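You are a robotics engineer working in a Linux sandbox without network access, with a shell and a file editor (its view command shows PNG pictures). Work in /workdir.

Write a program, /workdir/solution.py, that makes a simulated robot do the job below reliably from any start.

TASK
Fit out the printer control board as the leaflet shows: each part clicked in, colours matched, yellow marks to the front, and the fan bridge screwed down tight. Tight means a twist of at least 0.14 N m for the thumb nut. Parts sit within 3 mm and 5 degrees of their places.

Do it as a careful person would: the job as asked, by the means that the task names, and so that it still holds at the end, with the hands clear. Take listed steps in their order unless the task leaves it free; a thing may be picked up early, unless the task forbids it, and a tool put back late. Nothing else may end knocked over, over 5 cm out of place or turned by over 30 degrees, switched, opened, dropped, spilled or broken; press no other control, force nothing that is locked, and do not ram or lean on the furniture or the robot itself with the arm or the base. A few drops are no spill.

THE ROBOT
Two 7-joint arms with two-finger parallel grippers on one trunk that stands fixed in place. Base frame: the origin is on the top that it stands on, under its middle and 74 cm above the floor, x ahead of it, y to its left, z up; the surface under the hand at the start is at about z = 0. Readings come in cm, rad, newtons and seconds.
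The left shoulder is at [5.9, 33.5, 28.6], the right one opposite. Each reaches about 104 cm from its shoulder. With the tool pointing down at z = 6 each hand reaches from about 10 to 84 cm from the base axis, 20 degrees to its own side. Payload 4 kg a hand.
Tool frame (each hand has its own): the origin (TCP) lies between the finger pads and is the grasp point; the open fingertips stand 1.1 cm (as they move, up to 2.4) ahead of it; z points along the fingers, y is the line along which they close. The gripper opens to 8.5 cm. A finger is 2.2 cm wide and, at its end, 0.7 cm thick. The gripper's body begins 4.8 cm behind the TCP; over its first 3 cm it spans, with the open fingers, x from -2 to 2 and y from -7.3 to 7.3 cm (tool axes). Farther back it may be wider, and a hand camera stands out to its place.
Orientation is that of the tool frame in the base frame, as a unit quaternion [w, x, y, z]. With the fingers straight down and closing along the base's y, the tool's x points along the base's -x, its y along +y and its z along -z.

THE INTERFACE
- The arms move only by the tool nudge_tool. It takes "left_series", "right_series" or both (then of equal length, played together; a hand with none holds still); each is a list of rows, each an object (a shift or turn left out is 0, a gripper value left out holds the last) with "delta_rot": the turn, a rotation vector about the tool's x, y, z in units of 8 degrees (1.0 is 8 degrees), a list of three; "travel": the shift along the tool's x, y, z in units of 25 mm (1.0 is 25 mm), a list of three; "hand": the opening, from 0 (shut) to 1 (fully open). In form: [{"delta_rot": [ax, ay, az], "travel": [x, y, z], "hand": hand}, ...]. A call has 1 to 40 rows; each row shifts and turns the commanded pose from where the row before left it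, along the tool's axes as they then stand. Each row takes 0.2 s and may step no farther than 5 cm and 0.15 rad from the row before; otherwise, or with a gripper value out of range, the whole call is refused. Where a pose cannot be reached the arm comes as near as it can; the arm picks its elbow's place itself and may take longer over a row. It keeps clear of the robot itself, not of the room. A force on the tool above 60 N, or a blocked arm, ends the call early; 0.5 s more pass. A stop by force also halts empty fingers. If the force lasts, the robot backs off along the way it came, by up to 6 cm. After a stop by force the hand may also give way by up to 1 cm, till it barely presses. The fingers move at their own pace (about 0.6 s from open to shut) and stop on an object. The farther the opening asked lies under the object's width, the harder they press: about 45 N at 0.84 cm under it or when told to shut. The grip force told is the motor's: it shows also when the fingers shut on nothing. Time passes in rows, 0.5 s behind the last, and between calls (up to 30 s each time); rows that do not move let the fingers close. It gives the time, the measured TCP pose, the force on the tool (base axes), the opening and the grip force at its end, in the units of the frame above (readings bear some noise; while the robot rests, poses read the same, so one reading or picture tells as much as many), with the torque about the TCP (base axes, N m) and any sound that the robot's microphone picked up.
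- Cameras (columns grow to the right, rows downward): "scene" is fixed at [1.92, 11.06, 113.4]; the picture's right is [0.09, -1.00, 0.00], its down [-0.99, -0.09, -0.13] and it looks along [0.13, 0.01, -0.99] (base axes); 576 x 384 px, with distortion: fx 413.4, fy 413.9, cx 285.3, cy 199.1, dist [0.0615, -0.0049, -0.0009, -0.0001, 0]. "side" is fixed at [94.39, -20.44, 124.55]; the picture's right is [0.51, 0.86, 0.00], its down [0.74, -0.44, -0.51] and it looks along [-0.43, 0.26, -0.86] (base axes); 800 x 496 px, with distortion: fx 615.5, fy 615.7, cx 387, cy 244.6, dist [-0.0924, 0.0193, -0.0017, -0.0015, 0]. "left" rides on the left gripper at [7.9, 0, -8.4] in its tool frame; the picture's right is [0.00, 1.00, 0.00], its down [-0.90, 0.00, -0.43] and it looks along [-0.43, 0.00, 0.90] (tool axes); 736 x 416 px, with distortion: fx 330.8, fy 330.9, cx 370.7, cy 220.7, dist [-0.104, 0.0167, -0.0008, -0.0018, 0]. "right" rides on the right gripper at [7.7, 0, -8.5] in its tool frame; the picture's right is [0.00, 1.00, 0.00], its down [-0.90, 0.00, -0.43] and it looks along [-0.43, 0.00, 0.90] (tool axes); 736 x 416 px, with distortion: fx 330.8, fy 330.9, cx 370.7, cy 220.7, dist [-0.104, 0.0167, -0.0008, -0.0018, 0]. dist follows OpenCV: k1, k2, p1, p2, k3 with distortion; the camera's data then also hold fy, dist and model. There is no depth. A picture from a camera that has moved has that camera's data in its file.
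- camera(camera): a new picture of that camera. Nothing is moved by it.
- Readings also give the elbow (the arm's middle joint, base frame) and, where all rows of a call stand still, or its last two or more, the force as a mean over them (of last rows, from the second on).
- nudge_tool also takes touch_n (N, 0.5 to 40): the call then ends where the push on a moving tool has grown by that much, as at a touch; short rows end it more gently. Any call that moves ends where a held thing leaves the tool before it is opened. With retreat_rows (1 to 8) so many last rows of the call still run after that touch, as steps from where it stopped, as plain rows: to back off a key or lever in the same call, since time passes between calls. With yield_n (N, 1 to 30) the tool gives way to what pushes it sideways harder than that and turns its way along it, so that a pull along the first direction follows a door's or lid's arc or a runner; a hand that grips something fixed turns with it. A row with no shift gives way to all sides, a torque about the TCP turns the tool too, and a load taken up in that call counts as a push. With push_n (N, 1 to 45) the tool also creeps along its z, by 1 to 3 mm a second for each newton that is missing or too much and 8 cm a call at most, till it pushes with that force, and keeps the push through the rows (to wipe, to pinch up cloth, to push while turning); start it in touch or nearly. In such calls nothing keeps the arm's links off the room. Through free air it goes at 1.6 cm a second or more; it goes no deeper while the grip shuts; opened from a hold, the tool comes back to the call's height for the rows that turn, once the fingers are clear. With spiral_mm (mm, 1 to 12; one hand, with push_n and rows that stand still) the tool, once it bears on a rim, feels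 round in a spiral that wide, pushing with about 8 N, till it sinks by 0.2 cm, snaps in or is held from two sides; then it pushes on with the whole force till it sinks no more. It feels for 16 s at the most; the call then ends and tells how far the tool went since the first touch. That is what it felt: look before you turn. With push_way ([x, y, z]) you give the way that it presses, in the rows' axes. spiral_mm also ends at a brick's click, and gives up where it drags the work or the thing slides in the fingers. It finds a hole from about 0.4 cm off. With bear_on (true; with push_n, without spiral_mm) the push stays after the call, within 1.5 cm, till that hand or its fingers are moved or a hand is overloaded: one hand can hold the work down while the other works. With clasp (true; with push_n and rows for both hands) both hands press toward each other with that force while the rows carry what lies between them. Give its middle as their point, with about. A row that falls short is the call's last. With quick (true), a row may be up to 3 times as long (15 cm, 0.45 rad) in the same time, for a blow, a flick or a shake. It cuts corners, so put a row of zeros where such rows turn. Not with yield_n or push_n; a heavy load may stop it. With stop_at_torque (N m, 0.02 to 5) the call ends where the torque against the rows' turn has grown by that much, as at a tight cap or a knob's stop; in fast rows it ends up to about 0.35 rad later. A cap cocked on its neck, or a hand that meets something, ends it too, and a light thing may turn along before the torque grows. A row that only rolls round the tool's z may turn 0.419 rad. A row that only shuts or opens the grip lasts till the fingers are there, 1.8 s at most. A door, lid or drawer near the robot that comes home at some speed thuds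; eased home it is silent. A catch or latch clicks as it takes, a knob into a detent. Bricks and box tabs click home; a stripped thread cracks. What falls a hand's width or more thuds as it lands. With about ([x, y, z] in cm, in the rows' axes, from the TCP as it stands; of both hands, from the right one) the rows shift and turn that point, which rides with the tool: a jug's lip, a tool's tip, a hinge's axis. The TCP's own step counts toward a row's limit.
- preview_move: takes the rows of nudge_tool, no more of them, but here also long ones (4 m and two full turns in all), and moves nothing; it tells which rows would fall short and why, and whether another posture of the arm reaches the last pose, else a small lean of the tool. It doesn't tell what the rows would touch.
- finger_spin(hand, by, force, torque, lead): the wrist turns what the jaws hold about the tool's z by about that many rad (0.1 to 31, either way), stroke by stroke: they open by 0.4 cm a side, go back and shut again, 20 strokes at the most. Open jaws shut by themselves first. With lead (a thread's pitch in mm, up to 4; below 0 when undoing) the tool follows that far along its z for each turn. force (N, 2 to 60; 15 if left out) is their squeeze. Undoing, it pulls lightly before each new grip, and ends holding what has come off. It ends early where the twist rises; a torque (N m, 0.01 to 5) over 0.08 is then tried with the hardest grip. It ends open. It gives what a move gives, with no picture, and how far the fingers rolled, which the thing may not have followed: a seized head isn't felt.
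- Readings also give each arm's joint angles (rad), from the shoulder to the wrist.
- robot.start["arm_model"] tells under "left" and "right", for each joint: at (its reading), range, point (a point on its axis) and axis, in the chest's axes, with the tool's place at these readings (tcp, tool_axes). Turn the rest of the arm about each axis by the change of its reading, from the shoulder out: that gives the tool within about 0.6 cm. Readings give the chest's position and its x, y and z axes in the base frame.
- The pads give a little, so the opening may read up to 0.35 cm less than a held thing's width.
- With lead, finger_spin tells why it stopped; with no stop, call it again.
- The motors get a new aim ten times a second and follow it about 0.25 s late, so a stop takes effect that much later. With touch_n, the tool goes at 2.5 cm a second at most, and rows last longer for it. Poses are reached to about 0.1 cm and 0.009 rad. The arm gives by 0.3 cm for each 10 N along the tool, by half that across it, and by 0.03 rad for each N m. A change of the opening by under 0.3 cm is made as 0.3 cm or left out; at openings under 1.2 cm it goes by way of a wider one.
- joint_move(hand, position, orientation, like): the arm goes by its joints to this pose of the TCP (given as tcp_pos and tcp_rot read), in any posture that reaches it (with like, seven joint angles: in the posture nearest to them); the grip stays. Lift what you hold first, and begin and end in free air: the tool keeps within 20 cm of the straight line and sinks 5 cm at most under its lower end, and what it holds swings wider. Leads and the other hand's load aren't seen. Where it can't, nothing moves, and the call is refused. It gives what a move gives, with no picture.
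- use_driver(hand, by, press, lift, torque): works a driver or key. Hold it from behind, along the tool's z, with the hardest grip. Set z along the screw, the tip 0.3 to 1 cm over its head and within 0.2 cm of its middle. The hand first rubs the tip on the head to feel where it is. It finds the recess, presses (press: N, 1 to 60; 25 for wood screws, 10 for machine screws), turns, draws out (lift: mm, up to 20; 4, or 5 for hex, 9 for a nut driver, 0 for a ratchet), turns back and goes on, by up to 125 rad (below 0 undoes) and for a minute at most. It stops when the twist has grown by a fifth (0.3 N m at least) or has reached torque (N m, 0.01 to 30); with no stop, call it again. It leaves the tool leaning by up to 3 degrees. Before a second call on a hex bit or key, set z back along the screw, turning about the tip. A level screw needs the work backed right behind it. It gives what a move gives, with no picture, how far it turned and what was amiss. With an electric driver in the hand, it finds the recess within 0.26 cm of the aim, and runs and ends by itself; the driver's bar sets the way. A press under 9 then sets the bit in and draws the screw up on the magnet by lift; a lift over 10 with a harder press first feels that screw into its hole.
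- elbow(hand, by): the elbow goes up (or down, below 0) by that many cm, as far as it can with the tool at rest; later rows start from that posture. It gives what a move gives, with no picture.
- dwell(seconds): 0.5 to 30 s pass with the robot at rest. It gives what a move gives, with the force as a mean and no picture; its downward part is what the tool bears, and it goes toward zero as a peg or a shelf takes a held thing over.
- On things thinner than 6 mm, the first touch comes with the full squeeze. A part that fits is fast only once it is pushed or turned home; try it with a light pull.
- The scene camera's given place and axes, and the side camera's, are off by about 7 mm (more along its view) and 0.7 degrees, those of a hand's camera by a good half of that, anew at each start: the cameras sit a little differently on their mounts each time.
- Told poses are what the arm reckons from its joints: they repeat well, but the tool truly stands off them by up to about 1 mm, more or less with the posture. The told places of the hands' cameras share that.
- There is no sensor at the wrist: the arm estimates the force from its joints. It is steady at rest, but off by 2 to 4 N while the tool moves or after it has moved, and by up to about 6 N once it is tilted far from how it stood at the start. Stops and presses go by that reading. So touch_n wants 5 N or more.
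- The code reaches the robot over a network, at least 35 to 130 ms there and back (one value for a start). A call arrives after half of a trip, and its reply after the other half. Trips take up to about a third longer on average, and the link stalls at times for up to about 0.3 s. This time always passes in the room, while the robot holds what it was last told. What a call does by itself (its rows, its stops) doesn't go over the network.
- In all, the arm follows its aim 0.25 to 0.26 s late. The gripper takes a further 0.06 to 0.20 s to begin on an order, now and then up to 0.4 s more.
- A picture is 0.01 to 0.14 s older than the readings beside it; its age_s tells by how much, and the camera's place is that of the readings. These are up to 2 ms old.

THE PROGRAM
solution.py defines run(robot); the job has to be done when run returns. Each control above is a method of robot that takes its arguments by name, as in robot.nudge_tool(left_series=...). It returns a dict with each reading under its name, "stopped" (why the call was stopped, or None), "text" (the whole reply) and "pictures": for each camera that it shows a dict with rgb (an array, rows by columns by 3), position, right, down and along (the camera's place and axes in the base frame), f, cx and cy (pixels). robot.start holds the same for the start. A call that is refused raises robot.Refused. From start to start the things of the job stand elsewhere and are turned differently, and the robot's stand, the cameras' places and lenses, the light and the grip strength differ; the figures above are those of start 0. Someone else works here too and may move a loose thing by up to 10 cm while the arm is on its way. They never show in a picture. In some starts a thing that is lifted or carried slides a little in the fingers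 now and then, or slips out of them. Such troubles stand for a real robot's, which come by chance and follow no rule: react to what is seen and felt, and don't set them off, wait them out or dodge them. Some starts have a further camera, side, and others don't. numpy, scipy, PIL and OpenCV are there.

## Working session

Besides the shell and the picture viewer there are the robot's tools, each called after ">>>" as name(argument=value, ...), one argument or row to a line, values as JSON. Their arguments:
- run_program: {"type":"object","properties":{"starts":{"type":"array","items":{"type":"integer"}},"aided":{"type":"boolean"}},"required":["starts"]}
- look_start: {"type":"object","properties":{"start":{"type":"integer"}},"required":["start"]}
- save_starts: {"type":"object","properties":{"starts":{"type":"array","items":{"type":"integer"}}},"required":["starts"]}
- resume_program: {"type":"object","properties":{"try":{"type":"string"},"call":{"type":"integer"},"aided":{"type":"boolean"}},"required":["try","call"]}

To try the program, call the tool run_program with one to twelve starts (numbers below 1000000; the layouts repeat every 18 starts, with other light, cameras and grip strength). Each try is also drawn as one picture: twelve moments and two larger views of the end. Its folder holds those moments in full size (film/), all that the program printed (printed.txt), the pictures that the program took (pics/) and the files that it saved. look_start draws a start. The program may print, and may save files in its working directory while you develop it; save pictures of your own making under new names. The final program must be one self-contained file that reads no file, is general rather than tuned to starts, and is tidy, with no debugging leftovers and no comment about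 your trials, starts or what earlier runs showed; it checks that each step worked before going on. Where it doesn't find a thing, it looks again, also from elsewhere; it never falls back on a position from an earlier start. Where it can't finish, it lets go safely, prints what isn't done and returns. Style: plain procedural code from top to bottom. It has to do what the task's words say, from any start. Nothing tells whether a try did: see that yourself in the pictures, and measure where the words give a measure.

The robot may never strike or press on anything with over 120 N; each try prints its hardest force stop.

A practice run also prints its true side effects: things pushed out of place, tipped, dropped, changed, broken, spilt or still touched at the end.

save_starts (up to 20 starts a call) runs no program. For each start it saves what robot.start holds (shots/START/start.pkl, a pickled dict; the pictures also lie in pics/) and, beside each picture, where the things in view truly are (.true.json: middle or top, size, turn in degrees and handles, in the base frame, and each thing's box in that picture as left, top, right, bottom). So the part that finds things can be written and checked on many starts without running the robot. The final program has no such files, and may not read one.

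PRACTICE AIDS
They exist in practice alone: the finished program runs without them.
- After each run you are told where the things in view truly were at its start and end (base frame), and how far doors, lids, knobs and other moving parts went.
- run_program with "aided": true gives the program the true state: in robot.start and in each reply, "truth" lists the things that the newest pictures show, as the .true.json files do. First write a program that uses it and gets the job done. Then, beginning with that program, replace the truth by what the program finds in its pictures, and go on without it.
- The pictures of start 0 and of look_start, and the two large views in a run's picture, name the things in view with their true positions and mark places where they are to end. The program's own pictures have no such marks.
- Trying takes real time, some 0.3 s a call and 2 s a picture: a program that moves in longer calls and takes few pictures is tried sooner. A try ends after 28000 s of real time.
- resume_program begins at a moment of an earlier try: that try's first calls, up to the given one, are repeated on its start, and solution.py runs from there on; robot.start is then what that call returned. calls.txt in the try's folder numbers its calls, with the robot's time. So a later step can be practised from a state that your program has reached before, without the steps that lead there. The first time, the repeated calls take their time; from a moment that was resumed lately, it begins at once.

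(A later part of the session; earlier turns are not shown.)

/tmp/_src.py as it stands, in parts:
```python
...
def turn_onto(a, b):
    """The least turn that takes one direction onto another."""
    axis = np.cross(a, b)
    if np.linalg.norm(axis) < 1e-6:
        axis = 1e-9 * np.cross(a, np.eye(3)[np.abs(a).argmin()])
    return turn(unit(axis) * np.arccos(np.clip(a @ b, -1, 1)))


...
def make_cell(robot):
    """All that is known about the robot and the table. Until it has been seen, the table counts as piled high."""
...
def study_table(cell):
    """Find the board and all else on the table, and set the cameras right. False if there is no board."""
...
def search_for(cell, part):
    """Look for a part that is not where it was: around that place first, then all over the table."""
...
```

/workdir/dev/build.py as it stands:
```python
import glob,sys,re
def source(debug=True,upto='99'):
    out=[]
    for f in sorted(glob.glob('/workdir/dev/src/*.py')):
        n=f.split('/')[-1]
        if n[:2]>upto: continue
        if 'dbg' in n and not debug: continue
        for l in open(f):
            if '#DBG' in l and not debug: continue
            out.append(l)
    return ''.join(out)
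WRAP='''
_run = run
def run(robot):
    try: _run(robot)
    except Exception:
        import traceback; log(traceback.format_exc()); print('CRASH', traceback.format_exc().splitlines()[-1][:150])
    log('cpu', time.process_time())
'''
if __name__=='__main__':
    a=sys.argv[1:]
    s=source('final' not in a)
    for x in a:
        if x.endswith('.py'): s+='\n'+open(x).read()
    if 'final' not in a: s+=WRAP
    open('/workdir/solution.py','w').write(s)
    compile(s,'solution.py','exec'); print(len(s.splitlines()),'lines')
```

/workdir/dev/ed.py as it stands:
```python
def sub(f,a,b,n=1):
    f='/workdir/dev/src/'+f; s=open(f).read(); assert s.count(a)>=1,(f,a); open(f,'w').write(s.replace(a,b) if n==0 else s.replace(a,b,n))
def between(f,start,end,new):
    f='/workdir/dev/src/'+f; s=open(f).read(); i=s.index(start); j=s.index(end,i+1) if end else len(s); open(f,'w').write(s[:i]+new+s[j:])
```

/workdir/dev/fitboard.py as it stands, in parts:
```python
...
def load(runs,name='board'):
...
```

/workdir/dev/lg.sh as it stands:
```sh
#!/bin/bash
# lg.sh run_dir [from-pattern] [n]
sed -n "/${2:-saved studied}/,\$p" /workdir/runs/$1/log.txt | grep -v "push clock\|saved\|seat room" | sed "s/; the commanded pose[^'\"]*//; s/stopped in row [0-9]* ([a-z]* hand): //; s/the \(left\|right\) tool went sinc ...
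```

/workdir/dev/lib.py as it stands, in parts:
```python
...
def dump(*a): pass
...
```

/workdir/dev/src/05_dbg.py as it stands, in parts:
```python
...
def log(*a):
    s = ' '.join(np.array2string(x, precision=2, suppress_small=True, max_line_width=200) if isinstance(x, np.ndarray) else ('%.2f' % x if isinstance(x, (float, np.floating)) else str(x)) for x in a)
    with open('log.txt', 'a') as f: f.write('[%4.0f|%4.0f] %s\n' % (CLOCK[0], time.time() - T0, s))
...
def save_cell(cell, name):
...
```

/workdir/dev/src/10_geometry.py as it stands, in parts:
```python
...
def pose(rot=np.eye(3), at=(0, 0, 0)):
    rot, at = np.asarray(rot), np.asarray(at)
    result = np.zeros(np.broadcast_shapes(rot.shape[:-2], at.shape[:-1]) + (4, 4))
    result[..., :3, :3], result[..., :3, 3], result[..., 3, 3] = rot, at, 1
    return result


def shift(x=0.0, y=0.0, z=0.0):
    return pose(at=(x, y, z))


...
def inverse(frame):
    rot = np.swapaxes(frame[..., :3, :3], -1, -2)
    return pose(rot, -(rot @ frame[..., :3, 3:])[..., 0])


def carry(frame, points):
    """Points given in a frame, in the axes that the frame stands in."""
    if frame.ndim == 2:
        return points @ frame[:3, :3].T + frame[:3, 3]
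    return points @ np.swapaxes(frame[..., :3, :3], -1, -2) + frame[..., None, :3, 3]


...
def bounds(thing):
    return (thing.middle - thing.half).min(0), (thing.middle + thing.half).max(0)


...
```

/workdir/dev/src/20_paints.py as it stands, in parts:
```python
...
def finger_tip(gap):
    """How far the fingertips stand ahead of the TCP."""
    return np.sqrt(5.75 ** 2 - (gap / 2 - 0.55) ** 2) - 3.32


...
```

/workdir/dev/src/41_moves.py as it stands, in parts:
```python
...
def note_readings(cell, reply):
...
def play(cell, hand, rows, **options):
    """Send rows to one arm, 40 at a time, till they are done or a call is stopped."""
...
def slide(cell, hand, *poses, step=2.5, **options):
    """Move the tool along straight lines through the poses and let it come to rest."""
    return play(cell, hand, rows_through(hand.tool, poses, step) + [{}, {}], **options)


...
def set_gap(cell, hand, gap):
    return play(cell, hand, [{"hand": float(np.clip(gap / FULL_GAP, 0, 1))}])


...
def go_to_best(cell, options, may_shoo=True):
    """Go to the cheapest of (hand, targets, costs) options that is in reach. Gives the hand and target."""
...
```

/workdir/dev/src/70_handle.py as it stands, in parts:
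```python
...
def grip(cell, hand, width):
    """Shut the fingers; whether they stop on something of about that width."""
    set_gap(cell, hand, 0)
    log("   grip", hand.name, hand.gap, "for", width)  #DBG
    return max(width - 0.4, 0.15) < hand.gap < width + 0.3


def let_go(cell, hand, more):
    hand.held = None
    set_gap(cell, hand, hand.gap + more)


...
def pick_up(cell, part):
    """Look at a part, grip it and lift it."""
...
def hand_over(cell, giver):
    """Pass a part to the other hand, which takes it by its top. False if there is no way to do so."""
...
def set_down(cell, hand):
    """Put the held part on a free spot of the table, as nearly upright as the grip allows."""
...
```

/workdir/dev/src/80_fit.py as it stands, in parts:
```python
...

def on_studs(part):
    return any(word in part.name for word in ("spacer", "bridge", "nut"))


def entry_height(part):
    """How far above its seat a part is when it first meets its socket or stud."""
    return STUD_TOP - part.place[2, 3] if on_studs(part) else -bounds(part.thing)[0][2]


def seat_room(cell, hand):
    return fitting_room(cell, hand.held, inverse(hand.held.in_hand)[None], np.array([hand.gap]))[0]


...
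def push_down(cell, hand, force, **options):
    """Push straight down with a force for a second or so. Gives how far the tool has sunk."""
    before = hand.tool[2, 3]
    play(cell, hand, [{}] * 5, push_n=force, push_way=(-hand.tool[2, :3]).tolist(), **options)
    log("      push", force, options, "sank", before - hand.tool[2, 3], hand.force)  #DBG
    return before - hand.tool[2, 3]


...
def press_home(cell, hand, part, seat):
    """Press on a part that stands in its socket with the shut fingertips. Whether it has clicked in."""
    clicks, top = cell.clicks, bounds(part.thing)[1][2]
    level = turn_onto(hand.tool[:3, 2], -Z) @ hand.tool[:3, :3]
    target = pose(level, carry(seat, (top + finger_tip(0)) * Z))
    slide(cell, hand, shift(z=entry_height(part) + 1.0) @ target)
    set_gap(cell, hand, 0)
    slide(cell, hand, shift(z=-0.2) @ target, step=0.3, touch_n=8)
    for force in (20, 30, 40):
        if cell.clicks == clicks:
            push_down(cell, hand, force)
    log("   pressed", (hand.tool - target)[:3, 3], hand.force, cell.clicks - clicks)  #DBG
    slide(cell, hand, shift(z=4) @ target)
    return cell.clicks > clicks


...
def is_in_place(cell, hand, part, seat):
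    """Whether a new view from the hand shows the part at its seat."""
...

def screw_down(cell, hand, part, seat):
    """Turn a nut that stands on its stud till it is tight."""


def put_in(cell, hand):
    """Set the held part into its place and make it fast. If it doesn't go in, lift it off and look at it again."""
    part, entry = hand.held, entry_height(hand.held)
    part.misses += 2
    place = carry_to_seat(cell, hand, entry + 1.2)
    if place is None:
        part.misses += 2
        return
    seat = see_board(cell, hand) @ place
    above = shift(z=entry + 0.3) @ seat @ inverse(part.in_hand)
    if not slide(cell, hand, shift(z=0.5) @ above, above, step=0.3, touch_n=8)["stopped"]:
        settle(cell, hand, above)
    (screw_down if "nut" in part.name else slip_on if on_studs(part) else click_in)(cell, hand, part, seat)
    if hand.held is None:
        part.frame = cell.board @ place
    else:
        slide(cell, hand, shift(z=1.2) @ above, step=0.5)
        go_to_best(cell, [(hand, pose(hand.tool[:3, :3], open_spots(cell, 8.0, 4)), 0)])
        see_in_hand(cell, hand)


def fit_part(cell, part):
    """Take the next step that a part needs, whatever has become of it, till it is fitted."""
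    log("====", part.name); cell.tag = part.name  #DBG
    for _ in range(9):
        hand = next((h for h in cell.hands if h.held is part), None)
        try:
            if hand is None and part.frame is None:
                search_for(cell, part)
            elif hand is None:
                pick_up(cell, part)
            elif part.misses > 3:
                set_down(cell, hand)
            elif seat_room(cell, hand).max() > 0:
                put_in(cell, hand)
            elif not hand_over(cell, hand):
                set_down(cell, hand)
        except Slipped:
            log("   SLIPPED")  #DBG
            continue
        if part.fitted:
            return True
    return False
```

```bash
cd /workdir/dev; python3 - <<'E'
from ed import *
between('80_fit.py','def screw_down','def put_in','''def screw_down(cell, hand, part, seat):
    """Set a held nut on its stud, take it anew from straight above and turn it till it is tight."""
    goal = seat @ inverse(part.in_hand)
    slide(cell, hand, shift(z=0.2) @ goal, step=0.2, touch_n=6)
    push_down(cell, hand, 8, spiral_mm=3)
    log("   sunk to", inverse(cell.board)[:3, :3] @ (hand.tool - goal)[:3, 3], "of", entry_height(part))  #DBG
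    if abs(hand.tool[2, 3] - goal[2, 3] - THREAD) > 0.2:
        return
    centred = pose(upright(hand.tool), carry(hand.tool @ part.in_hand, (0.45 + finger_tip(hand.gap)) * Z))
    let_go(cell, hand, 0.9)
    slide(cell, hand, centred, step=0.5)
    if grip(cell, hand, 2 * bounds(part.thing)[1][0]):
        play(cell, hand, [{"delta_rot": [0, 0, 1]}] * 7, push_n=5)
        part.fitted = any(spin_tight(cell, hand, 4 * np.pi) for _ in range(4)) and spin_tight(cell, hand, 1.0)
    set_gap(cell, hand, 3.2)
    slide(cell, hand, shift(z=3) @ hand.tool, step=1.0)
    part.fitted = part.fitted and is_in_place(cell, hand, part, seat)


def spin_tight(cell, hand, angle):
    """Turn a nut by up to an angle; whether its twist rises to that of a tight one."""
    reply = note_readings(cell, cell.robot.finger_spin(hand=hand.name, by=angle, force=20, torque=TIGHT, lead=PITCH))
    return "torque asked" in str(reply["stopped"])


''')
sub('80_fit.py','def on_studs(part):','''THREAD = 0.6  # how far a nut is screwed down from where it meets the thread
PITCH = 1.0  # mm
TIGHT = 0.2  # N m, with a margin over the 0.14 that is asked


def upright(tool):
    """The nearest orientation in which a tool points straight down."""
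    return turn_onto(tool[:3, 2], -Z) @ tool[:3, :3]


def on_studs(part):''')
sub('80_fit.py','''    level = turn_onto(hand.tool[:3, 2], -Z) @ hand.tool[:3, :3]
    target = pose(level, carry(seat, (top + finger_tip(0)) * Z))
''','''    target = pose(upright(hand.tool), carry(seat, (top + finger_tip(0)) * Z))
''')
between('80_fit.py','def fit_part',None,'''def fit_part(cell, part):
    """Take the next step that a part needs, whatever has become of it, till it is fitted."""
    log("====", part.name); cell.tag = part.name  #DBG
    searches = 0
    for _ in range(20):
        hand = next((h for h in cell.hands if h.held is part), None)
        try:
            if hand is None and part.frame is None:
                searches += 1
                if searches > 4:
                    break
                search_for(cell, part)
            elif hand is None:
                pick_up(cell, part)
            elif part.misses > 3:
                set_down(cell, hand)
            elif seat_room(cell, hand).max() > 0:
                put_in(cell, hand)
            elif not hand_over(cell, hand):
                set_down(cell, hand)
        except (Slipped, cell.robot.Refused) as trouble:
            log("   SLIPPED", repr(trouble))  #DBG
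            continue
        if part.fitted:
            break
    return part.fitted
''')
open('src/90_run.py','w').write('''

# ---------------------------------------------------------------- the job

def stand_clear(cell):
    """Put down whatever is still held and lift both hands well away from the work."""
    for hand in cell.hands:
        try:
            if hand.held is not None:
                set_down(cell, hand)
        except Slipped:
            pass
        spots = np.array([hand.tool[:3, 3] * [1, 1, 0] + [0, hand.side * y, 30] for y in (0, 10, 20)])
        go_to_best(cell, [(hand, pose(upright(hand.tool), spots), 0)])


def run(robot):
    cell = make_cell(robot)
    if study_table(cell):
        for part in cell.parts:
            if not fit_part(cell, part):
                break
    stand_clear(cell)
    undone = [part.name for part in cell.parts if not part.fitted]
    print("Not fitted: " + ", ".join(undone) if undone else "All parts are fitted and both nuts are tight.")
''')
open('t_full.py','w').write('''def run(robot):
    cell=make_cell(robot); study_table(cell); save_cell(cell,'studied')
    for part in cell.parts:
        try: ok=fit_part(cell,part)
        except Exception:
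            import traceback; log('CRASH',traceback.format_exc()); ok=False
        if not ok:
            log('GAVE UP',part.name)
            for h in cell.hands:
                if h.held is not None: set_down(cell,h)
            if on_studs(part) and 'nut' not in part.name: break
        save_cell(cell,'after_%d'%cell.parts.index(part))
    stand_clear(cell)
    log('END',[p.name for p in cell.parts if not p.fitted]); print('undone',[p.name for p in cell.parts if not p.fitted])
''')
E
python3 build.py t_full.py; cat src/05_dbg.py | grep -n CALLS
```

```text
2295 lines
26:    log('saved', name, 'calls', CALLS[0])
31:CALLS = [0]
```

```bash
df -h /workdir | tail -1; du -sh /workdir/runs/012_start68 /workdir/runs
```

```text
/dev/vda        252G  3.5G   78G   5% /
172M	/workdir/runs/012_start68
1.7G	/workdir/runs
```

>>> run_program(
  starts=[90,91,92,93,94,95,96,97,98],
  aided=true,
)

```text
start 90: the program ran to its end; ended at 1401 s after 697 calls; force stops 0; side effects: none; picture: runs/014_start90/film.png
truly, at the start (base frame, cm): orange spacer middle [9.9, -9.0, 1.7], turned -46.0 degrees; orange spacer middle [35.5, -29.7, 1.7], turned -54.0 degrees; fan bridge middle [51.7, -19.7, 1.0], turned -174.0 degrees; purple stepper driver middle [28.7, 39.9, 0.7], turned -85.0 degrees; red stepper driver middle [22.5, 31.4, 0.7], turned 31.0 degrees; blue stepper driver middle [23.6, 53.4, 0.7], turned 174.0 degrees; white stepper driver middle [42.2, 58.7, 0.7], turned 171.0 degrees; processor module middle [43.0, 34.4, 0.7], turned 71.0 degrees; black relay middle [19.3, 37.4, 0.8], turned 89.0 degrees; red fuse middle [41.2, -5.7, 0.2], turned -112.0 degrees; blue fuse middle [24.1, 10.4, 0.2], turned -107.0 degrees; green terminal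 block middle [20.1, -7.3, 0.7], turned -75.0 degrees; orange terminal block middle [21.4, 4.9, 0.7], turned 142.0 degrees; thumb nut middle [28.1, -19.1, 1.3], turned -165.0 degrees; thumb nut middle [12.1, -16.1, 0.7], turned 65.0 degrees; cone insert middle [43.3, 69.5, 2.2], turned 90.0 degrees
truly, at the end (base frame, cm): orange spacer middle [39.1, 23.2, 3.3], turned 18.0 degrees; orange spacer middle [39.1, 4.8, 3.3], turned -9.0 degrees; fan bridge middle [39.1, 14.1, 5.7], turned -90.0 degrees; purple stepper driver middle [39.1, 19.7, 3.0], turned -90.0 degrees; red stepper driver middle [39.1, 15.9, 3.0], turned -90.0 degrees; blue stepper driver middle [39.1, 12.1, 3.0], turned -90.0 degrees; white stepper driver middle [39.1, 8.3, 3.0], turned -90.0 degrees; processor module middle [33.2, 15.4, 2.4], turned -90.0 degrees; black relay middle [34.5, 11.0, 2.9], turned -90.0 degrees; red fuse middle [34.5, 21.2, 2.7], turned 90.0 degrees; blue fuse middle [30.9, 21.2, 2.7], turned 90.0 degrees; green terminal block middle [30.5, 10.6, 2.9], turned -90.0 degrees; orange terminal block middle [30.5, 6.2, 2.9], turned -90.0 degrees; thumb nut middle [39.1, 23.2, 6.0], turned 178.0 degrees; thumb nut middle [39.1, 4.8, 6.0], turned 88.0 degrees; leaflet middle [58.5, 14.9, 13.3], turned -89.0 degrees
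undone []

start 91: the program ran to its end; ended at 2740 s after 1663 calls; force stops 0; side effects: none; picture: runs/014_start91/film.png
truly, at the start (base frame, cm): orange spacer middle [44.8, -7.9, 1.7], turned -157.0 degrees; orange spacer middle [9.1, 6.8, 1.7], turned 77.0 degrees; fan bridge middle [34.6, -12.0, 2.1], turned -72.0 degrees; purple stepper driver middle [17.3, 33.9, 0.7], turned 122.0 degrees; red stepper driver middle [18.8, 50.7, 0.7], turned -106.0 degrees; blue stepper driver middle [9.3, 26.3, 0.7], turned 9.0 degrees; white stepper driver middle [25.2, 43.2, 0.7], turned 51.0 degrees; processor module middle [18.2, 39.4, 0.7], turned 166.0 degrees; black relay middle [10.9, 43.8, 0.8], turned -69.0 degrees; red fuse middle [7.9, 19.7, 0.2], turned -27.0 degrees; blue fuse middle [32.7, 1.5, 0.2], turned 127.0 degrees; green terminal block middle [1.7, -10.8, 0.7], turned -144.0 degrees; orange terminal block middle [11.4, -16.0, 0.7], turned -21.0 degrees; thumb nut middle [15.5, 24.8, 0.7], turned -176.0 degrees; thumb nut middle [37.8, 13.5, 0.7], turned -145.0 degrees; leaflet middle [51.9, 24.4, 13.3], turned -88.0 degrees
truly, at the end (base frame, cm): orange spacer middle [29.1, 28.2, 3.3], turned -112.0 degrees; orange spacer middle [29.1, 9.8, 3.3], turned 30.0 degrees; fan bridge middle [29.0, 18.9, 5.7], turned -90.0 degrees; purple stepper driver middle [10.3, 39.4, 0.7], turned 121.0 degrees; blue stepper driver middle [9.3, 26.3, 0.7], turned 9.0 degrees; white stepper driver middle [29.1, 13.3, 3.0], turned -90.0 degrees; processor module middle [32.5, 39.9, 0.7], turned 180.0 degrees; black relay middle [10.9, 43.8, 0.8], turned -69.0 degrees; red fuse middle [50.1, -14.3, 0.2], turned 178.0 degrees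; blue fuse middle [52.8, -40.1, 0.2], turned -27.0 degrees; green terminal block middle [20.5, 15.6, 2.9], turned -90.0 degrees; orange terminal block middle [20.5, 11.2, 2.9], turned -90.0 degrees; thumb nut middle [29.1, 28.2, 6.0], turned 53.0 degrees; thumb nut middle [29.1, 9.8, 6.0], turned 141.0 degrees; bridge rest middle [34.6, -12.0, 0.7], turned -72.0 degrees; leaflet middle [51.9, 24.4, 13.3], turned -88.0 degrees
undone ['purple stepper driver', 'blue stepper driver', 'relay', 'processor module', 'red fuse', 'blue fuse']

start 92: the program ran to its end; ended at 2562 s after 1509 calls; force stops 0; side effects: none; picture: runs/014_start92/film.png
truly, at the start (base frame, cm): orange spacer middle [37.9, -24.3, 1.7], turned -50.0 degrees; orange spacer middle [14.2, 4.3, 1.7], turned -60.0 degrees; fan bridge middle [43.3, -14.0, 2.1], turned -90.0 degrees; purple stepper driver middle [25.0, 39.3, 0.7], turned 156.0 degrees; red stepper driver middle [21.3, 62.8, 0.7], turned 81.0 degrees; blue stepper driver middle [21.3, 25.8, 0.7], turned -153.0 degrees; white stepper driver middle [26.1, 31.3, 0.7], turned 20.0 degrees; processor module middle [45.7, 12.1, 0.7], turned 114.0 degrees; black relay middle [20.6, 6.1, 0.8], turned 157.0 degrees; red fuse middle [37.8, -18.1, 0.5], turned -86.0 degrees; blue fuse middle [22.7, 21.5, 0.2], turned 34.0 degrees; green terminal block middle [44.2, -1.2, 0.7], turned 90.0 degrees; orange terminal block middle [53.4, -14.3, 0.7], turned 147.0 degrees; thumb nut middle [18.7, -24.1, 0.7], turned 130.0 degrees; thumb nut middle [16.1, -5.4, 0.7], turned 65.0 degrees; leaflet middle [62.3, 11.9, 13.3], turned -90.0 degrees
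truly, at the end (base frame, cm): orange spacer middle [39.1, 4.8, 3.3], turned -28.0 degrees; orange spacer middle [39.1, 23.2, 3.3], turned -17.0 degrees; fan bridge middle [39.1, 13.9, 5.7], turned -90.0 degrees; purple stepper driver middle [39.1, 19.7, 3.0], turned -90.0 degrees; red stepper driver middle [39.1, 15.9, 3.0], turned -90.0 degrees; blue stepper driver middle [39.1, 12.1, 3.0], turned -90.0 degrees; white stepper driver middle [39.1, 8.3, 3.0], turned -90.0 degrees; processor module middle [33.2, 15.4, 2.5], turned -90.0 degrees; black relay middle [34.5, 11.0, 3.0], turned -90.0 degrees; red fuse middle [34.5, 21.2, 2.7], turned -90.0 degrees; blue fuse middle [30.9, 21.2, 2.8], turned 90.0 degrees; green terminal block middle [30.5, 10.6, 2.9], turned -90.0 degrees; orange terminal block middle [30.5, 6.2, 2.9], turned -90.0 degrees; thumb nut middle [39.1, 23.2, 6.0], turned 120.0 degrees; thumb nut middle [39.1, 4.8, 6.0], turned -53.0 degrees; white parts holder middle [31.7, -10.3, 0.9], turned -86.0 degrees
undone ['left thumb nut', 'right thumb nut']

start 93: the program ran to its end; ended at 1836 s after 942 calls; force stops 0; side effects: none; picture: runs/014_start93/film.png
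truly, at the start (base frame, cm): orange spacer middle [31.8, -41.1, 2.3], turned -57.0 degrees; orange spacer middle [39.7, -21.8, 1.7], turned -37.0 degrees; fan bridge middle [49.0, -39.3, 1.0], turned 152.0 degrees; purple stepper driver middle [52.2, 20.4, 0.7], turned -5.0 degrees; red stepper driver middle [14.7, 35.0, 0.7], turned -9.0 degrees; blue stepper driver middle [33.4, 16.2, 0.7], turned -177.0 degrees; white stepper driver middle [30.0, 30.2, 0.7], turned -70.0 degrees; processor module middle [29.1, 22.0, 0.7], turned -73.0 degrees; black relay middle [11.6, 14.9, 0.8], turned 148.0 degrees; red fuse middle [21.2, -12.7, 0.2], turned 131.0 degrees; blue fuse middle [22.8, -16.1, 0.2], turned -48.0 degrees; green terminal block middle [44.7, -7.7, 0.7], turned 112.0 degrees; orange terminal block middle [43.7, -20.4, 0.7], turned 95.0 degrees; thumb nut middle [24.9, -7.7, 0.7], turned 99.0 degrees; thumb nut middle [43.4, -2.3, 0.8], turned -110.0 degrees; leaflet middle [61.4, -5.1, 13.3], turned -94.0 degrees
truly, at the end (base frame, cm): orange spacer middle [39.1, -15.2, 3.3], turned -14.0 degrees; orange spacer middle [39.1, 3.2, 3.3], turned -36.0 degrees; fan bridge middle [39.1, -6.1, 5.7], turned -90.0 degrees; purple stepper driver middle [39.1, -0.3, 3.0], turned -90.0 degrees; red stepper driver middle [39.1, -4.1, 3.0], turned -90.0 degrees; blue stepper driver middle [39.1, -7.9, 3.0], turned -90.0 degrees; white stepper driver middle [39.1, -11.7, 3.0], turned -90.0 degrees; processor module middle [33.2, -4.6, 2.6], turned -90.0 degrees; black relay middle [34.5, -9.0, 2.9], turned -90.0 degrees; red fuse middle [34.5, 1.2, 2.7], turned -90.0 degrees; blue fuse middle [30.9, 1.2, 2.7], turned -90.0 degrees; green terminal block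 middle [30.5, -9.4, 2.9], turned -90.0 degrees; orange terminal block middle [30.5, -13.8, 2.9], turned -91.0 degrees; thumb nut middle [39.1, 3.2, 6.0], turned 75.0 degrees; thumb nut middle [39.1, -15.2, 6.0], turned -141.0 degrees; leaflet middle [61.4, -5.1, 13.3], turned -94.0 degrees
undone []

start 94: the program ran to its end; ended at 2228 s after 1524 calls; force stops 0; side effects: none; picture: runs/014_start94/film.png
truly, at the start (base frame, cm): orange spacer middle [41.0, -23.0, 1.7], turned -71.0 degrees; orange spacer middle [26.8, -9.9, 2.3], turned 105.0 degrees; fan bridge middle [40.3, -6.6, 2.1], turned -80.0 degrees; purple stepper driver middle [14.5, 28.9, 0.7], turned -88.0 degrees; red stepper driver middle [19.3, 46.5, 0.7], turned 111.0 degrees; blue stepper driver middle [25.6, 31.9, 0.7], turned -141.0 degrees; white stepper driver middle [15.8, 17.9, 0.7], turned -81.0 degrees; processor module middle [22.3, 38.6, 0.7], turned -124.0 degrees; black relay middle [40.7, 25.7, 0.8], turned 39.0 degrees; red fuse middle [18.9, 13.9, 0.2], turned 100.0 degrees; blue fuse middle [43.2, 9.1, 0.2], turned -8.0 degrees; green terminal block middle [42.2, 16.4, 0.7], turned -125.0 degrees; orange terminal block middle [31.3, -1.7, 1.3], turned 23.0 degrees; thumb nut middle [15.1, -21.7, 0.7], turned -16.0 degrees; thumb nut middle [14.8, -3.2, 0.7], turned -80.0 degrees; leaflet middle [56.3, 10.4, 13.3], turned -88.0 degrees
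truly, at the end (base frame, cm): orange spacer middle [34.1, 28.2, 3.3], turned 21.0 degrees; orange spacer middle [26.8, -9.9, 2.3], turned 105.0 degrees; fan bridge middle [40.3, -6.6, 2.1], turned -80.0 degrees; purple stepper driver middle [34.1, 24.7, 3.0], turned -90.0 degrees; red stepper driver middle [34.1, 20.9, 3.0], turned -90.0 degrees; blue stepper driver middle [34.1, 17.1, 3.0], turned -90.0 degrees; white stepper driver middle [36.0, 39.4, 1.0], turned 91.0 degrees; processor module middle [32.1, 40.1, 0.7], turned -90.0 degrees; black relay middle [29.5, 16.0, 2.9], turned -90.0 degrees; red fuse middle [29.5, 26.2, 2.7], turned 90.0 degrees; blue fuse middle [25.9, 26.2, 2.7], turned 90.0 degrees; green terminal block middle [25.5, 15.6, 2.9], turned -90.0 degrees; orange terminal block middle [31.3, -1.7, 1.3], turned 23.0 degrees; thumb nut middle [15.1, -21.7, 0.7], turned -16.0 degrees; thumb nut middle [14.8, -3.2, 0.7], turned -80.0 degrees; white parts holder middle [27.8, -7.6, 0.9], turned -85.0 degrees
undone ['white stepper driver', 'processor module', 'orange terminal block', 'right spacer', 'fan bridge', 'left thumb nut', 'right thumb nut']

start 95: the program ran to its end; ended at 1894 s after 973 calls; force stops 0; side effects: none; picture: runs/014_start95/film.png
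truly, at the start (base frame, cm): orange spacer middle [28.1, -36.4, 1.7], turned -147.0 degrees; orange spacer middle [41.2, -41.5, 1.7], turned -133.0 degrees; fan bridge middle [49.7, -34.9, 1.6], turned 178.0 degrees; purple stepper driver middle [42.4, 24.3, 0.7], turned -143.0 degrees; red stepper driver middle [26.4, 26.1, 0.7], turned 19.0 degrees; blue stepper driver middle [17.0, 15.6, 0.7], turned 131.0 degrees; white stepper driver middle [46.2, 3.6, 0.7], turned -141.0 degrees; processor module middle [44.7, 30.6, 0.7], turned -79.0 degrees; black relay middle [15.2, 44.3, 0.8], turned -98.0 degrees; red fuse middle [47.5, -12.3, 0.2], turned -125.0 degrees; blue fuse middle [43.3, 13.0, 0.6], turned -90.0 degrees; green terminal block middle [32.8, -28.1, 1.3], turned 142.0 degrees; orange terminal block middle [24.6, 3.8, 0.7], turned 138.0 degrees; thumb nut middle [24.0, -37.9, 0.7], turned -179.0 degrees; thumb nut middle [20.2, -4.5, 0.7], turned 14.0 degrees; bridge rest middle [44.2, -27.6, 0.7], turned -101.0 degrees
truly, at the end (base frame, cm): orange spacer middle [39.1, -5.2, 3.3], turned -104.0 degrees; orange spacer middle [39.1, 13.2, 3.3], turned -43.0 degrees; fan bridge middle [39.1, 4.1, 5.7], turned -90.0 degrees; purple stepper driver middle [39.1, 9.7, 3.0], turned -90.0 degrees; red stepper driver middle [39.1, 5.9, 3.0], turned -90.0 degrees; blue stepper driver middle [39.1, 2.1, 3.0], turned -90.0 degrees; white stepper driver middle [39.1, -1.7, 3.0], turned -90.0 degrees; processor module middle [33.2, 5.4, 2.4], turned -90.0 degrees; black relay middle [34.5, 1.0, 2.9], turned -90.0 degrees; red fuse middle [34.5, 11.2, 2.7], turned 91.0 degrees; blue fuse middle [30.9, 11.2, 2.7], turned -90.0 degrees; green terminal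 block middle [30.5, 0.6, 2.9], turned -90.0 degrees; orange terminal block middle [30.5, -3.8, 2.9], turned -90.0 degrees; thumb nut middle [39.1, 13.2, 6.0], turned -16.0 degrees; thumb nut middle [39.1, -5.2, 6.0], turned -150.0 degrees; leaflet middle [60.1, 2.6, 13.3], turned -89.0 degrees
undone []

start 96: the program ran to its end; ended at 1454 s after 829 calls; force stops 0; side effects: none; picture: runs/014_start96/film.png
truly, at the start (base frame, cm): orange spacer middle [19.9, -11.0, 1.7], turned -157.0 degrees; orange spacer middle [14.7, -29.4, 1.7], turned -127.0 degrees; fan bridge middle [49.0, -21.2, 0.7], turned -143.0 degrees; purple stepper driver middle [14.5, 18.9, 0.7], turned 115.0 degrees; red stepper driver middle [50.6, 38.4, 0.7], turned -37.0 degrees; blue stepper driver middle [28.0, 36.2, 0.7], turned 138.0 degrees; white stepper driver middle [26.7, 19.3, 0.7], turned 6.0 degrees; processor module middle [38.5, 31.8, 0.7], turned 75.0 degrees; black relay middle [27.4, 30.5, 0.8], turned -85.0 degrees; red fuse middle [17.3, 8.9, 0.2], turned 168.0 degrees; blue fuse middle [34.4, -27.7, 0.2], turned 16.0 degrees; green terminal block middle [42.7, -2.0, 0.7], turned -136.0 degrees; orange terminal block middle [12.0, -3.2, 0.7], turned -128.0 degrees; thumb nut middle [33.9, 1.7, 1.2], turned 80.0 degrees; thumb nut middle [45.2, 12.5, 0.7], turned 162.0 degrees; bridge rest middle [42.7, -13.6, 0.7], turned -92.0 degrees
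truly, at the end (base frame, cm): orange spacer middle [19.9, -11.0, 1.7], turned -157.0 degrees; orange spacer middle [14.7, -29.4, 1.7], turned -127.0 degrees; fan bridge middle [49.0, -21.2, 0.7], turned -143.0 degrees; purple stepper driver middle [39.1, 19.7, 3.0], turned -90.0 degrees; red stepper driver middle [39.1, 15.9, 3.0], turned -90.0 degrees; blue stepper driver middle [39.1, 12.1, 3.0], turned -90.0 degrees; white stepper driver middle [39.1, 8.3, 3.0], turned -90.0 degrees; processor module middle [33.2, 15.4, 2.6], turned -89.0 degrees; black relay middle [34.5, 11.0, 2.9], turned -90.0 degrees; red fuse middle [34.5, 21.3, 2.8], turned 90.0 degrees; blue fuse middle [30.9, 21.2, 2.8], turned 90.0 degrees; green terminal block middle [30.5, 10.6, 2.9], turned -90.0 degrees; orange terminal block middle [30.5, 6.2, 2.9], turned -90.0 degrees; thumb nut middle [33.9, 1.7, 1.2], turned 80.0 degrees; thumb nut middle [45.2, 12.5, 0.7], turned 162.0 degrees; white parts holder middle [31.3, -14.0, 0.9], turned -90.0 degrees
undone ['left spacer', 'right spacer', 'fan bridge', 'left thumb nut', 'right thumb nut']

start 97: the program ran to its end; ended at 1657 s after 781 calls; force stops 1, the hardest at 60 N; side effects: none; picture: runs/014_start97/film.png
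truly, at the start (base frame, cm): orange spacer middle [44.4, -12.3, 1.7], turned 93.0 degrees; orange spacer middle [49.1, -19.0, 1.7], turned -167.0 degrees; fan bridge middle [46.3, -32.9, 1.7], turned -93.0 degrees; purple stepper driver middle [35.7, 26.7, 0.7], turned 116.0 degrees; red stepper driver middle [41.4, 29.3, 0.7], turned -54.0 degrees; blue stepper driver middle [40.9, 35.3, 0.7], turned -173.0 degrees; white stepper driver middle [17.3, 19.0, 0.7], turned -113.0 degrees; processor module middle [17.7, 28.3, 0.7], turned 10.0 degrees; black relay middle [28.3, 37.7, 0.8], turned 126.0 degrees; red fuse middle [25.7, 9.4, 0.2], turned -39.0 degrees; blue fuse middle [20.9, -8.5, 0.2], turned -100.0 degrees; green terminal block middle [39.3, -12.5, 0.7], turned 63.0 degrees; orange terminal block middle [36.2, -28.8, 1.3], turned 135.0 degrees; thumb nut middle [13.8, -18.3, 0.7], turned 169.0 degrees; thumb nut middle [20.2, -4.1, 0.7], turned -86.0 degrees; bridge rest middle [42.7, -23.7, 0.7], turned -89.0 degrees
truly, at the end (base frame, cm): orange spacer middle [39.1, 13.2, 3.3], turned 93.0 degrees; orange spacer middle [39.1, -5.2, 3.3], turned -118.0 degrees; fan bridge middle [39.1, 3.9, 5.7], turned -90.0 degrees; purple stepper driver middle [39.1, 9.7, 3.0], turned -90.0 degrees; red stepper driver middle [39.1, 5.9, 3.0], turned -90.0 degrees; blue stepper driver middle [39.1, 2.1, 3.0], turned -91.0 degrees; white stepper driver middle [39.1, -1.7, 3.0], turned -90.0 degrees; processor module middle [33.2, 5.4, 2.5], turned -90.0 degrees; black relay middle [34.5, 1.0, 2.9], turned -90.0 degrees; red fuse middle [34.5, 11.2, 2.7], turned 90.0 degrees; blue fuse middle [30.9, 11.2, 2.8], turned 90.0 degrees; green terminal block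 middle [30.5, 0.6, 2.9], turned -90.0 degrees; orange terminal block middle [30.5, -3.8, 2.9], turned -90.0 degrees; thumb nut middle [39.1, 13.2, 6.0], turned 79.0 degrees; thumb nut middle [39.1, -5.2, 6.0], turned 155.0 degrees; bridge rest middle [42.7, -23.7, 0.7], turned -89.0 degrees
undone []

start 98: the program ran to its end; ended at 2185 s after 1148 calls; force stops 0; side effects: none; picture: runs/014_start98/film.png
truly, at the start (base frame, cm): orange spacer middle [21.5, -2.6, 1.7], turned -66.0 degrees; orange spacer middle [20.2, -15.9, 1.7], turned 28.0 degrees; fan bridge middle [56.9, -28.4, 0.7], turned 98.0 degrees; purple stepper driver middle [30.2, 26.5, 0.7], turned 94.0 degrees; red stepper driver middle [36.0, 41.5, 0.7], turned 105.0 degrees; blue stepper driver middle [32.3, 21.8, 0.7], turned 94.0 degrees; white stepper driver middle [46.1, 29.4, 0.7], turned 157.0 degrees; processor module middle [24.1, 17.5, 0.7], turned 18.0 degrees; black relay middle [11.3, 9.4, 0.8], turned -77.0 degrees; red fuse middle [36.0, -18.9, 0.8], turned 56.0 degrees; blue fuse middle [42.9, 8.2, 0.9], turned 69.0 degrees; green terminal block middle [24.7, -11.3, 0.7], turned -179.0 degrees; orange terminal block middle [27.9, -18.6, 1.3], turned 130.0 degrees; thumb nut middle [21.5, 1.5, 0.7], turned 73.0 degrees; thumb nut middle [30.3, -26.6, 1.3], turned 176.0 degrees; bridge rest middle [49.0, -25.1, 0.7], turned -65.0 degrees
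truly, at the end (base frame, cm): orange spacer middle [39.1, -5.2, 3.3], turned -66.0 degrees; orange spacer middle [39.1, 13.2, 3.3], turned 69.0 degrees; fan bridge middle [39.1, 4.1, 5.7], turned 90.0 degrees; purple stepper driver middle [39.1, 9.7, 3.0], turned -90.0 degrees; red stepper driver middle [39.1, 5.9, 3.0], turned -90.0 degrees; blue stepper driver middle [39.1, 2.1, 3.0], turned -90.0 degrees; white stepper driver middle [39.1, -1.7, 3.0], turned -90.0 degrees; processor module middle [33.2, 5.4, 2.6], turned -91.0 degrees; black relay middle [34.5, 1.0, 2.9], turned -89.0 degrees; red fuse middle [34.5, 11.2, 2.8], turned 90.0 degrees; blue fuse middle [30.9, 11.2, 2.7], turned 90.0 degrees; green terminal block middle [30.5, 0.6, 2.9], turned -90.0 degrees; orange terminal block middle [30.5, -3.8, 2.9], turned -90.0 degrees; thumb nut middle [39.1, -5.2, 6.0], turned -3.0 degrees; thumb nut middle [39.1, 13.2, 6.0], turned -139.0 degrees; leaflet middle [63.8, 5.5, 13.3], turned -89.0 degrees
undone []
```

```bash
cd /workdir/dev; cat > summ.py <<'E'
import sys,re,glob
for d in sorted(glob.glob('/workdir/runs/%s_start*'%sys.argv[1])):
    L=open(d+'/log.txt').read().splitlines()
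    out=[];cur=None
    for l in L:
        m=re.match(r'\[ *(\d+)\|',l)
        if '====' in l:
            cur=dict(n=''.join(w[:3] for w in l.split('==== ')[1].split()[:2]),t=int(m.group(1)),ev=''); out.append(cur)
        elif cur:
            if m: cur['e']=int(m.group(1))
            for k,c in (('looked','l'),('NO PICK','N'),('  grip ','g'),('offered','o'),('sunk to','i'),('pressed','P'),('set down','D'),('SLIPPED','!'),('search ','S'),('GAVE UP','X'),('CRASH','C'),('touched','t'),('above 60','F'),('no route','r')):
                if k in l: cur['ev']+=c
    print(d.split('start')[-1],'study',out[0]['t'] if out else None,' '.join('%s:%s'%(c['n'],c['ev']) for c in out if c['ev'] not in ('lgogi','lgi','lgig')), L[-1])
E
python3 summ.py 014
```

```text
90 study 82 purste:lgogiP redste:lgogiP bluste:lgogiP whiste:lgogiP orater:rlgogi greter:lgogii fanbri:lg!Slgi [1401|1957] cpu 204.13
91 study 84 purste:rlrlSlglglglNlNlglNlNlNlNlglglglNlNlNlNX redste:lgogiPlgi bluste:lNlNlNlNlNlNlNlNlNlNlNlNlNlNlNlNlNlNlNlNX whiste:lgogiP rel:lNlNlNlNlNlNlNlNlNlNlNlNlNlNlNlNlNlNlNlNX promod:lgDlgDlgDlgDlgDlgDlgDX redfus:lgDlgogDlgogDlgogDlgogDlgogXD blufus:lgog!SSlNlNlNlNlNlNlNlllNlNlNlNlNlNX orater:rlg!SlgoogiiDlg!Slgogi greter:rlgogi lefthu:lgDlgig [2740|4110] cpu 565.70
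92 study 80 redste:lgogiP bluste:lgogiP whiste:lgogiP rel:lgog!Slgoogi redfus:lgiiDlgDlgogi orater:lgoogi greter:lgDlgogiiDlgii lefthu:lrrgiglg!SSSSX rigthu:lgiglg!SSSSX [2562|3818] cpu 339.73
93 study 74 purste:lgogiP redste:lgDlgogiP bluste:lgogiP whiste:lgogiP promod:lgiPlglgiPlglgiPlglglgiPlgi blufus:lgogii orater:lgogiiDlgi [1836|2621] cpu 275.86
94 study 160 purste:lgDlgogi redste:lgogiP bluste:lgogiP whiste:rlg!SllSlSllSlX promod:lSlgDlgiPlglglglglgiPlglgiPlglgiPlgDX orater:SSSSX greter:lgoogiiDlgii rigspa:SSSSX [2228|3149] cpu 458.02
95 study 79 purste:lgog!SlgogiP redste:lgogiP bluste:lgogiP whiste:lgogiPlgiPlgiP rel:lgDlgogiiDlgi promod:lgiP redfus:lgrogi blufus:lSlgogi greter:lgogogogoDlgogi lefthu:lgDlgig [1894|2679] cpu 269.26
96 study 80 purste:lg!SlgogiP redste:lgogiP bluste:lgogiiP whiste:lgogiP rel:lgogii promod:lgii redfus:lgogii orater:lgoogi greter:lgoogiiDlgiiDlgii lefspa:rlNrlNrlNrlNrlNrlNrlNrlNrlNrlNrlNrlNrlNrlNrlNrlNrlNrlNrlNrlNX [1454|2266] cpu 439.76
97 study 73 purste:lgogiP bluste:lgogiP whiste:lgogiP rel:lgDlgogi promod:rlgiDlgiPlgi redfus:lgDlgogi orater:lgogii [1657|2620] cpu 231.50
98 study 74 purste:lgogiP redste:lgogiP bluste:lgogiP whiste:lgogiP promod:lgiPlgiPlglglglglgiPllgiPlglgi redfus:lgDlgogi blufus:lgDlgogiiDlgogi orater:lgogiiDlgi greter:lgoogi lefthu:llglgig rigthu:lgDlgig [2185|2911] cpu 319.93
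```

```bash
cd /workdir/dev; cat > endtruth.py <<'E'
import sys,glob,pickle
for d in sorted(glob.glob('/workdir/runs/%s_start*'%sys.argv[1])):
    f=open(d+'/dump.pkl','rb'); T={}
    while True:
        try: n,t,o=pickle.load(f)
        except EOFError: break
        if n=='view' and o.get('truth'):
            for x in o['truth']:
                if 'nut' not in x['name'] and 'spacer' not in x['name']: T[x['name']]=x
    print(d.split('start')[-1],' '.join('%s %.1f/%d'%(k[:7],x['centre'][2],x['tilt']) for k,x in T.items() if 2.2<x['centre'][2]<7))
E
python3 endtruth.py 014; grep -h -A12 "==== processor" ../runs/014_start9{0,3}/log.txt | cut -c1-10 >/dev/null; for s in 90 93 96 98; do ./lg.sh 014_start$s "==== processor" 40 | sed '/==== red/,$d' | grep "push\|sunk\|press\|heard"; echo; done
```

```text
90 fan bri 5.7/0 purple  3.0/0 red ste 3.0/0 blue st 3.0/0 white s 3.0/0 process 2.4/1 black r 2.9/0 red fus 2.7/1 blue fu 2.7/1 green t 2.9/0 orange  2.9/0
91 fan bri 5.7/0 red ste 3.0/0 white s 3.0/0 green t 2.9/0 orange  2.9/0
92 fan bri 5.7/0 purple  3.0/0 red ste 3.0/0 blue st 3.0/0 white s 3.0/0 process 2.5/1 black r 3.0/2 red fus 2.7/1 blue fu 2.8/1 green t 2.9/0 orange  2.9/0
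93 fan bri 5.7/0 purple  3.0/0 red ste 3.0/0 blue st 3.0/0 white s 3.0/0 process 2.6/2 black r 2.9/0 red fus 2.7/2 blue fu 2.7/1 green t 2.9/0 orange  2.9/0
94 purple  3.0/0 red ste 3.0/0 blue st 3.0/0 black r 2.9/0 red fus 2.7/2 blue fu 2.7/1 green t 2.9/0
95 fan bri 5.7/0 purple  3.0/0 red ste 3.0/0 blue st 3.0/0 white s 3.0/0 process 2.4/1 black r 2.9/0 red fus 2.7/2 blue fu 2.7/2 green t 2.9/0 orange  2.9/0
96 purple  3.0/0 red ste 3.0/0 blue st 3.0/0 white s 3.0/0 process 2.6/4 black r 2.9/0 red fus 2.8/4 blue fu 2.8/1 green t 2.9/0 orange  2.9/0
97 fan bri 5.7/0 purple  3.0/0 red ste 3.0/0 blue st 3.0/0 white s 3.0/0 process 2.5/3 black r 2.9/0 red fus 2.7/1 blue fu 2.8/2 green t 2.9/0 orange  2.9/0
98 fan bri 5.7/0 purple  3.0/0 red ste 3.0/0 blue st 3.0/0 white s 3.0/0 process 2.6/3 black r 2.9/0 red fus 2.8/1 blue fu 2.7/1 green t 2.9/0 orange  2.9/0
[ 488] push 7 {} sank 0.51 [0.6 1. 7.8]
[ 490] push 13 {} sank 0.15 [-0.8 2. 12.1]
[ 492] reply {'heard': 'snap'}
[ 492] push 19 {} sank 0.42 [ 1.1 1.9 18.5]
[ 492] sunk to [-0.11 0.08 -0.14] of 0.60 clicks 1

[ 511] push 7 {} sank 0.23 [-0.3 2.3 7.4]
[ 512] push 13 {} sank 0.00 [-0.9 3.4 11.8]
[ 517] push 13 {'spiral_mm': 2.5} sank 0.85 [0.6 0.9 1.8]
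[ 519] push 7 {} sank 0.00 [0. 1.8 6.1]
[ 521] push 13 {} sank 0.01 [-0.7 3.1 12.4]
[ 521] sunk to [ 0.16 -0.01 -0.22] of 0.60 clicks 0
[ 530] push 20 {} sank 0.04 [-4. 3.9 20.6]
[ 532] push 30 {} sank 0.01 [-5.5 6.2 29.1]
[ 534] push 40 {} sank 0.00 [-7.3 9.1 39.5]
[ 534] pressed [ 0.02 -0.03 -0.27] [-7.3 9.1 39.5] 0
[ 592] push 7 {} sank 0.79 [0.3 0.4 2.5]
[ 594] push 13 {} sank 0.00 [-1.8 3. 12.5]
[ 594] sunk to [-0.06 0.01 0.04] of 0.60 clicks 0
[ 603] push 20 {} sank 0.04 [-3.3 4. 19.8]
[ 605] push 30 {} sank 0.01 [-5.3 6.7 30.1]
[ 606] push 40 {} sank 0.02 [-7.2 9.2 40.3]
[ 606] pressed [ 0.05 -0.01 -0.27] [-7.2 9.2 40.3] 0

[ 627] push 7 {} sank 0.49 [-0.8 -2.8 8.1]
[ 628] push 13 {} sank 0.00 [-1.8 -2.7 12.4]
[ 637] push 13 {'spiral_mm': 2.5} sank 0.11 [-0.7 -0.4 1.5]
[ 639] push 7 {} sank 0.00 [-1.6 0.1 7.3]
[ 640] push 13 {} sank 0.02 [-2.4 0.6 12.7]
[ 640] sunk to [ 0.18 -0.03 0.36] of 0.60 clicks 0
[ 651] push 7 {} sank 0.24 [-2. 0. 7.2]
[ 653] push 13 {} sank 0.00 [-2.5 0.1 12.8]
[ 669] reply {'stopped': 'it sank and bears again, or is held from two sides', 'went': [-0.06, -0.08, -0.56], 'heard': 'snap'}
[ 671] push 13 {'spiral_mm': 2.5} sank 0.58 [-0.6 0.6 1.7]
[ 671] sunk to [ 0.05 -0.04 0.06] of 0.60 clicks 1

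[ 536] push 7 {} sank 0.34 [-1.4 1.2 6.9]
[ 538] push 13 {} sank 0.01 [-2.4 -0.3 12.9]
[ 543] push 13 {'spiral_mm': 2.5} sank 0.92 [-0.1 3.6 0.9]
[ 544] push 7 {} sank 0.01 [-0.9 2.7 6.2]
[ 546] push 13 {} sank -0.01 [-2.4 0.5 14.1]
[ 546] sunk to [ 0.15 -0.02 -0.33] of 0.60 clicks 0
[ 556] push 20 {} sank 0.04 [-3.6 -2.2 20.3]
[ 558] push 30 {} sank 0.01 [-5.2 -4.3 29. ]
[ 559] push 40 {} sank 0.00 [-7.2 -6.9 39.1]
[ 559] pressed [ 0.03 0.06 -0.24] [-7.2 -6.9 39.1] 0
[ 595] push 7 {} sank 0.84 [0.9 2.1 5.7]
[ 597] push 13 {} sank 0.00 [ 0.5 3.3 12.8]
[ 597] sunk to [-0.02 0.03 -0. ] of 0.60 clicks 0
[ 607] push 20 {} sank 0.04 [-1.2 2.8 19.3]
[ 608] push 30 {} sank 0.01 [-2.9 5. 31.2]
[ 610] push 40 {} sank 0.00 [-4.1 6.7 40.2]
[ 610] pressed [-0.07 0.05 0.01] [-4.1 6.7 40.2] 0
```

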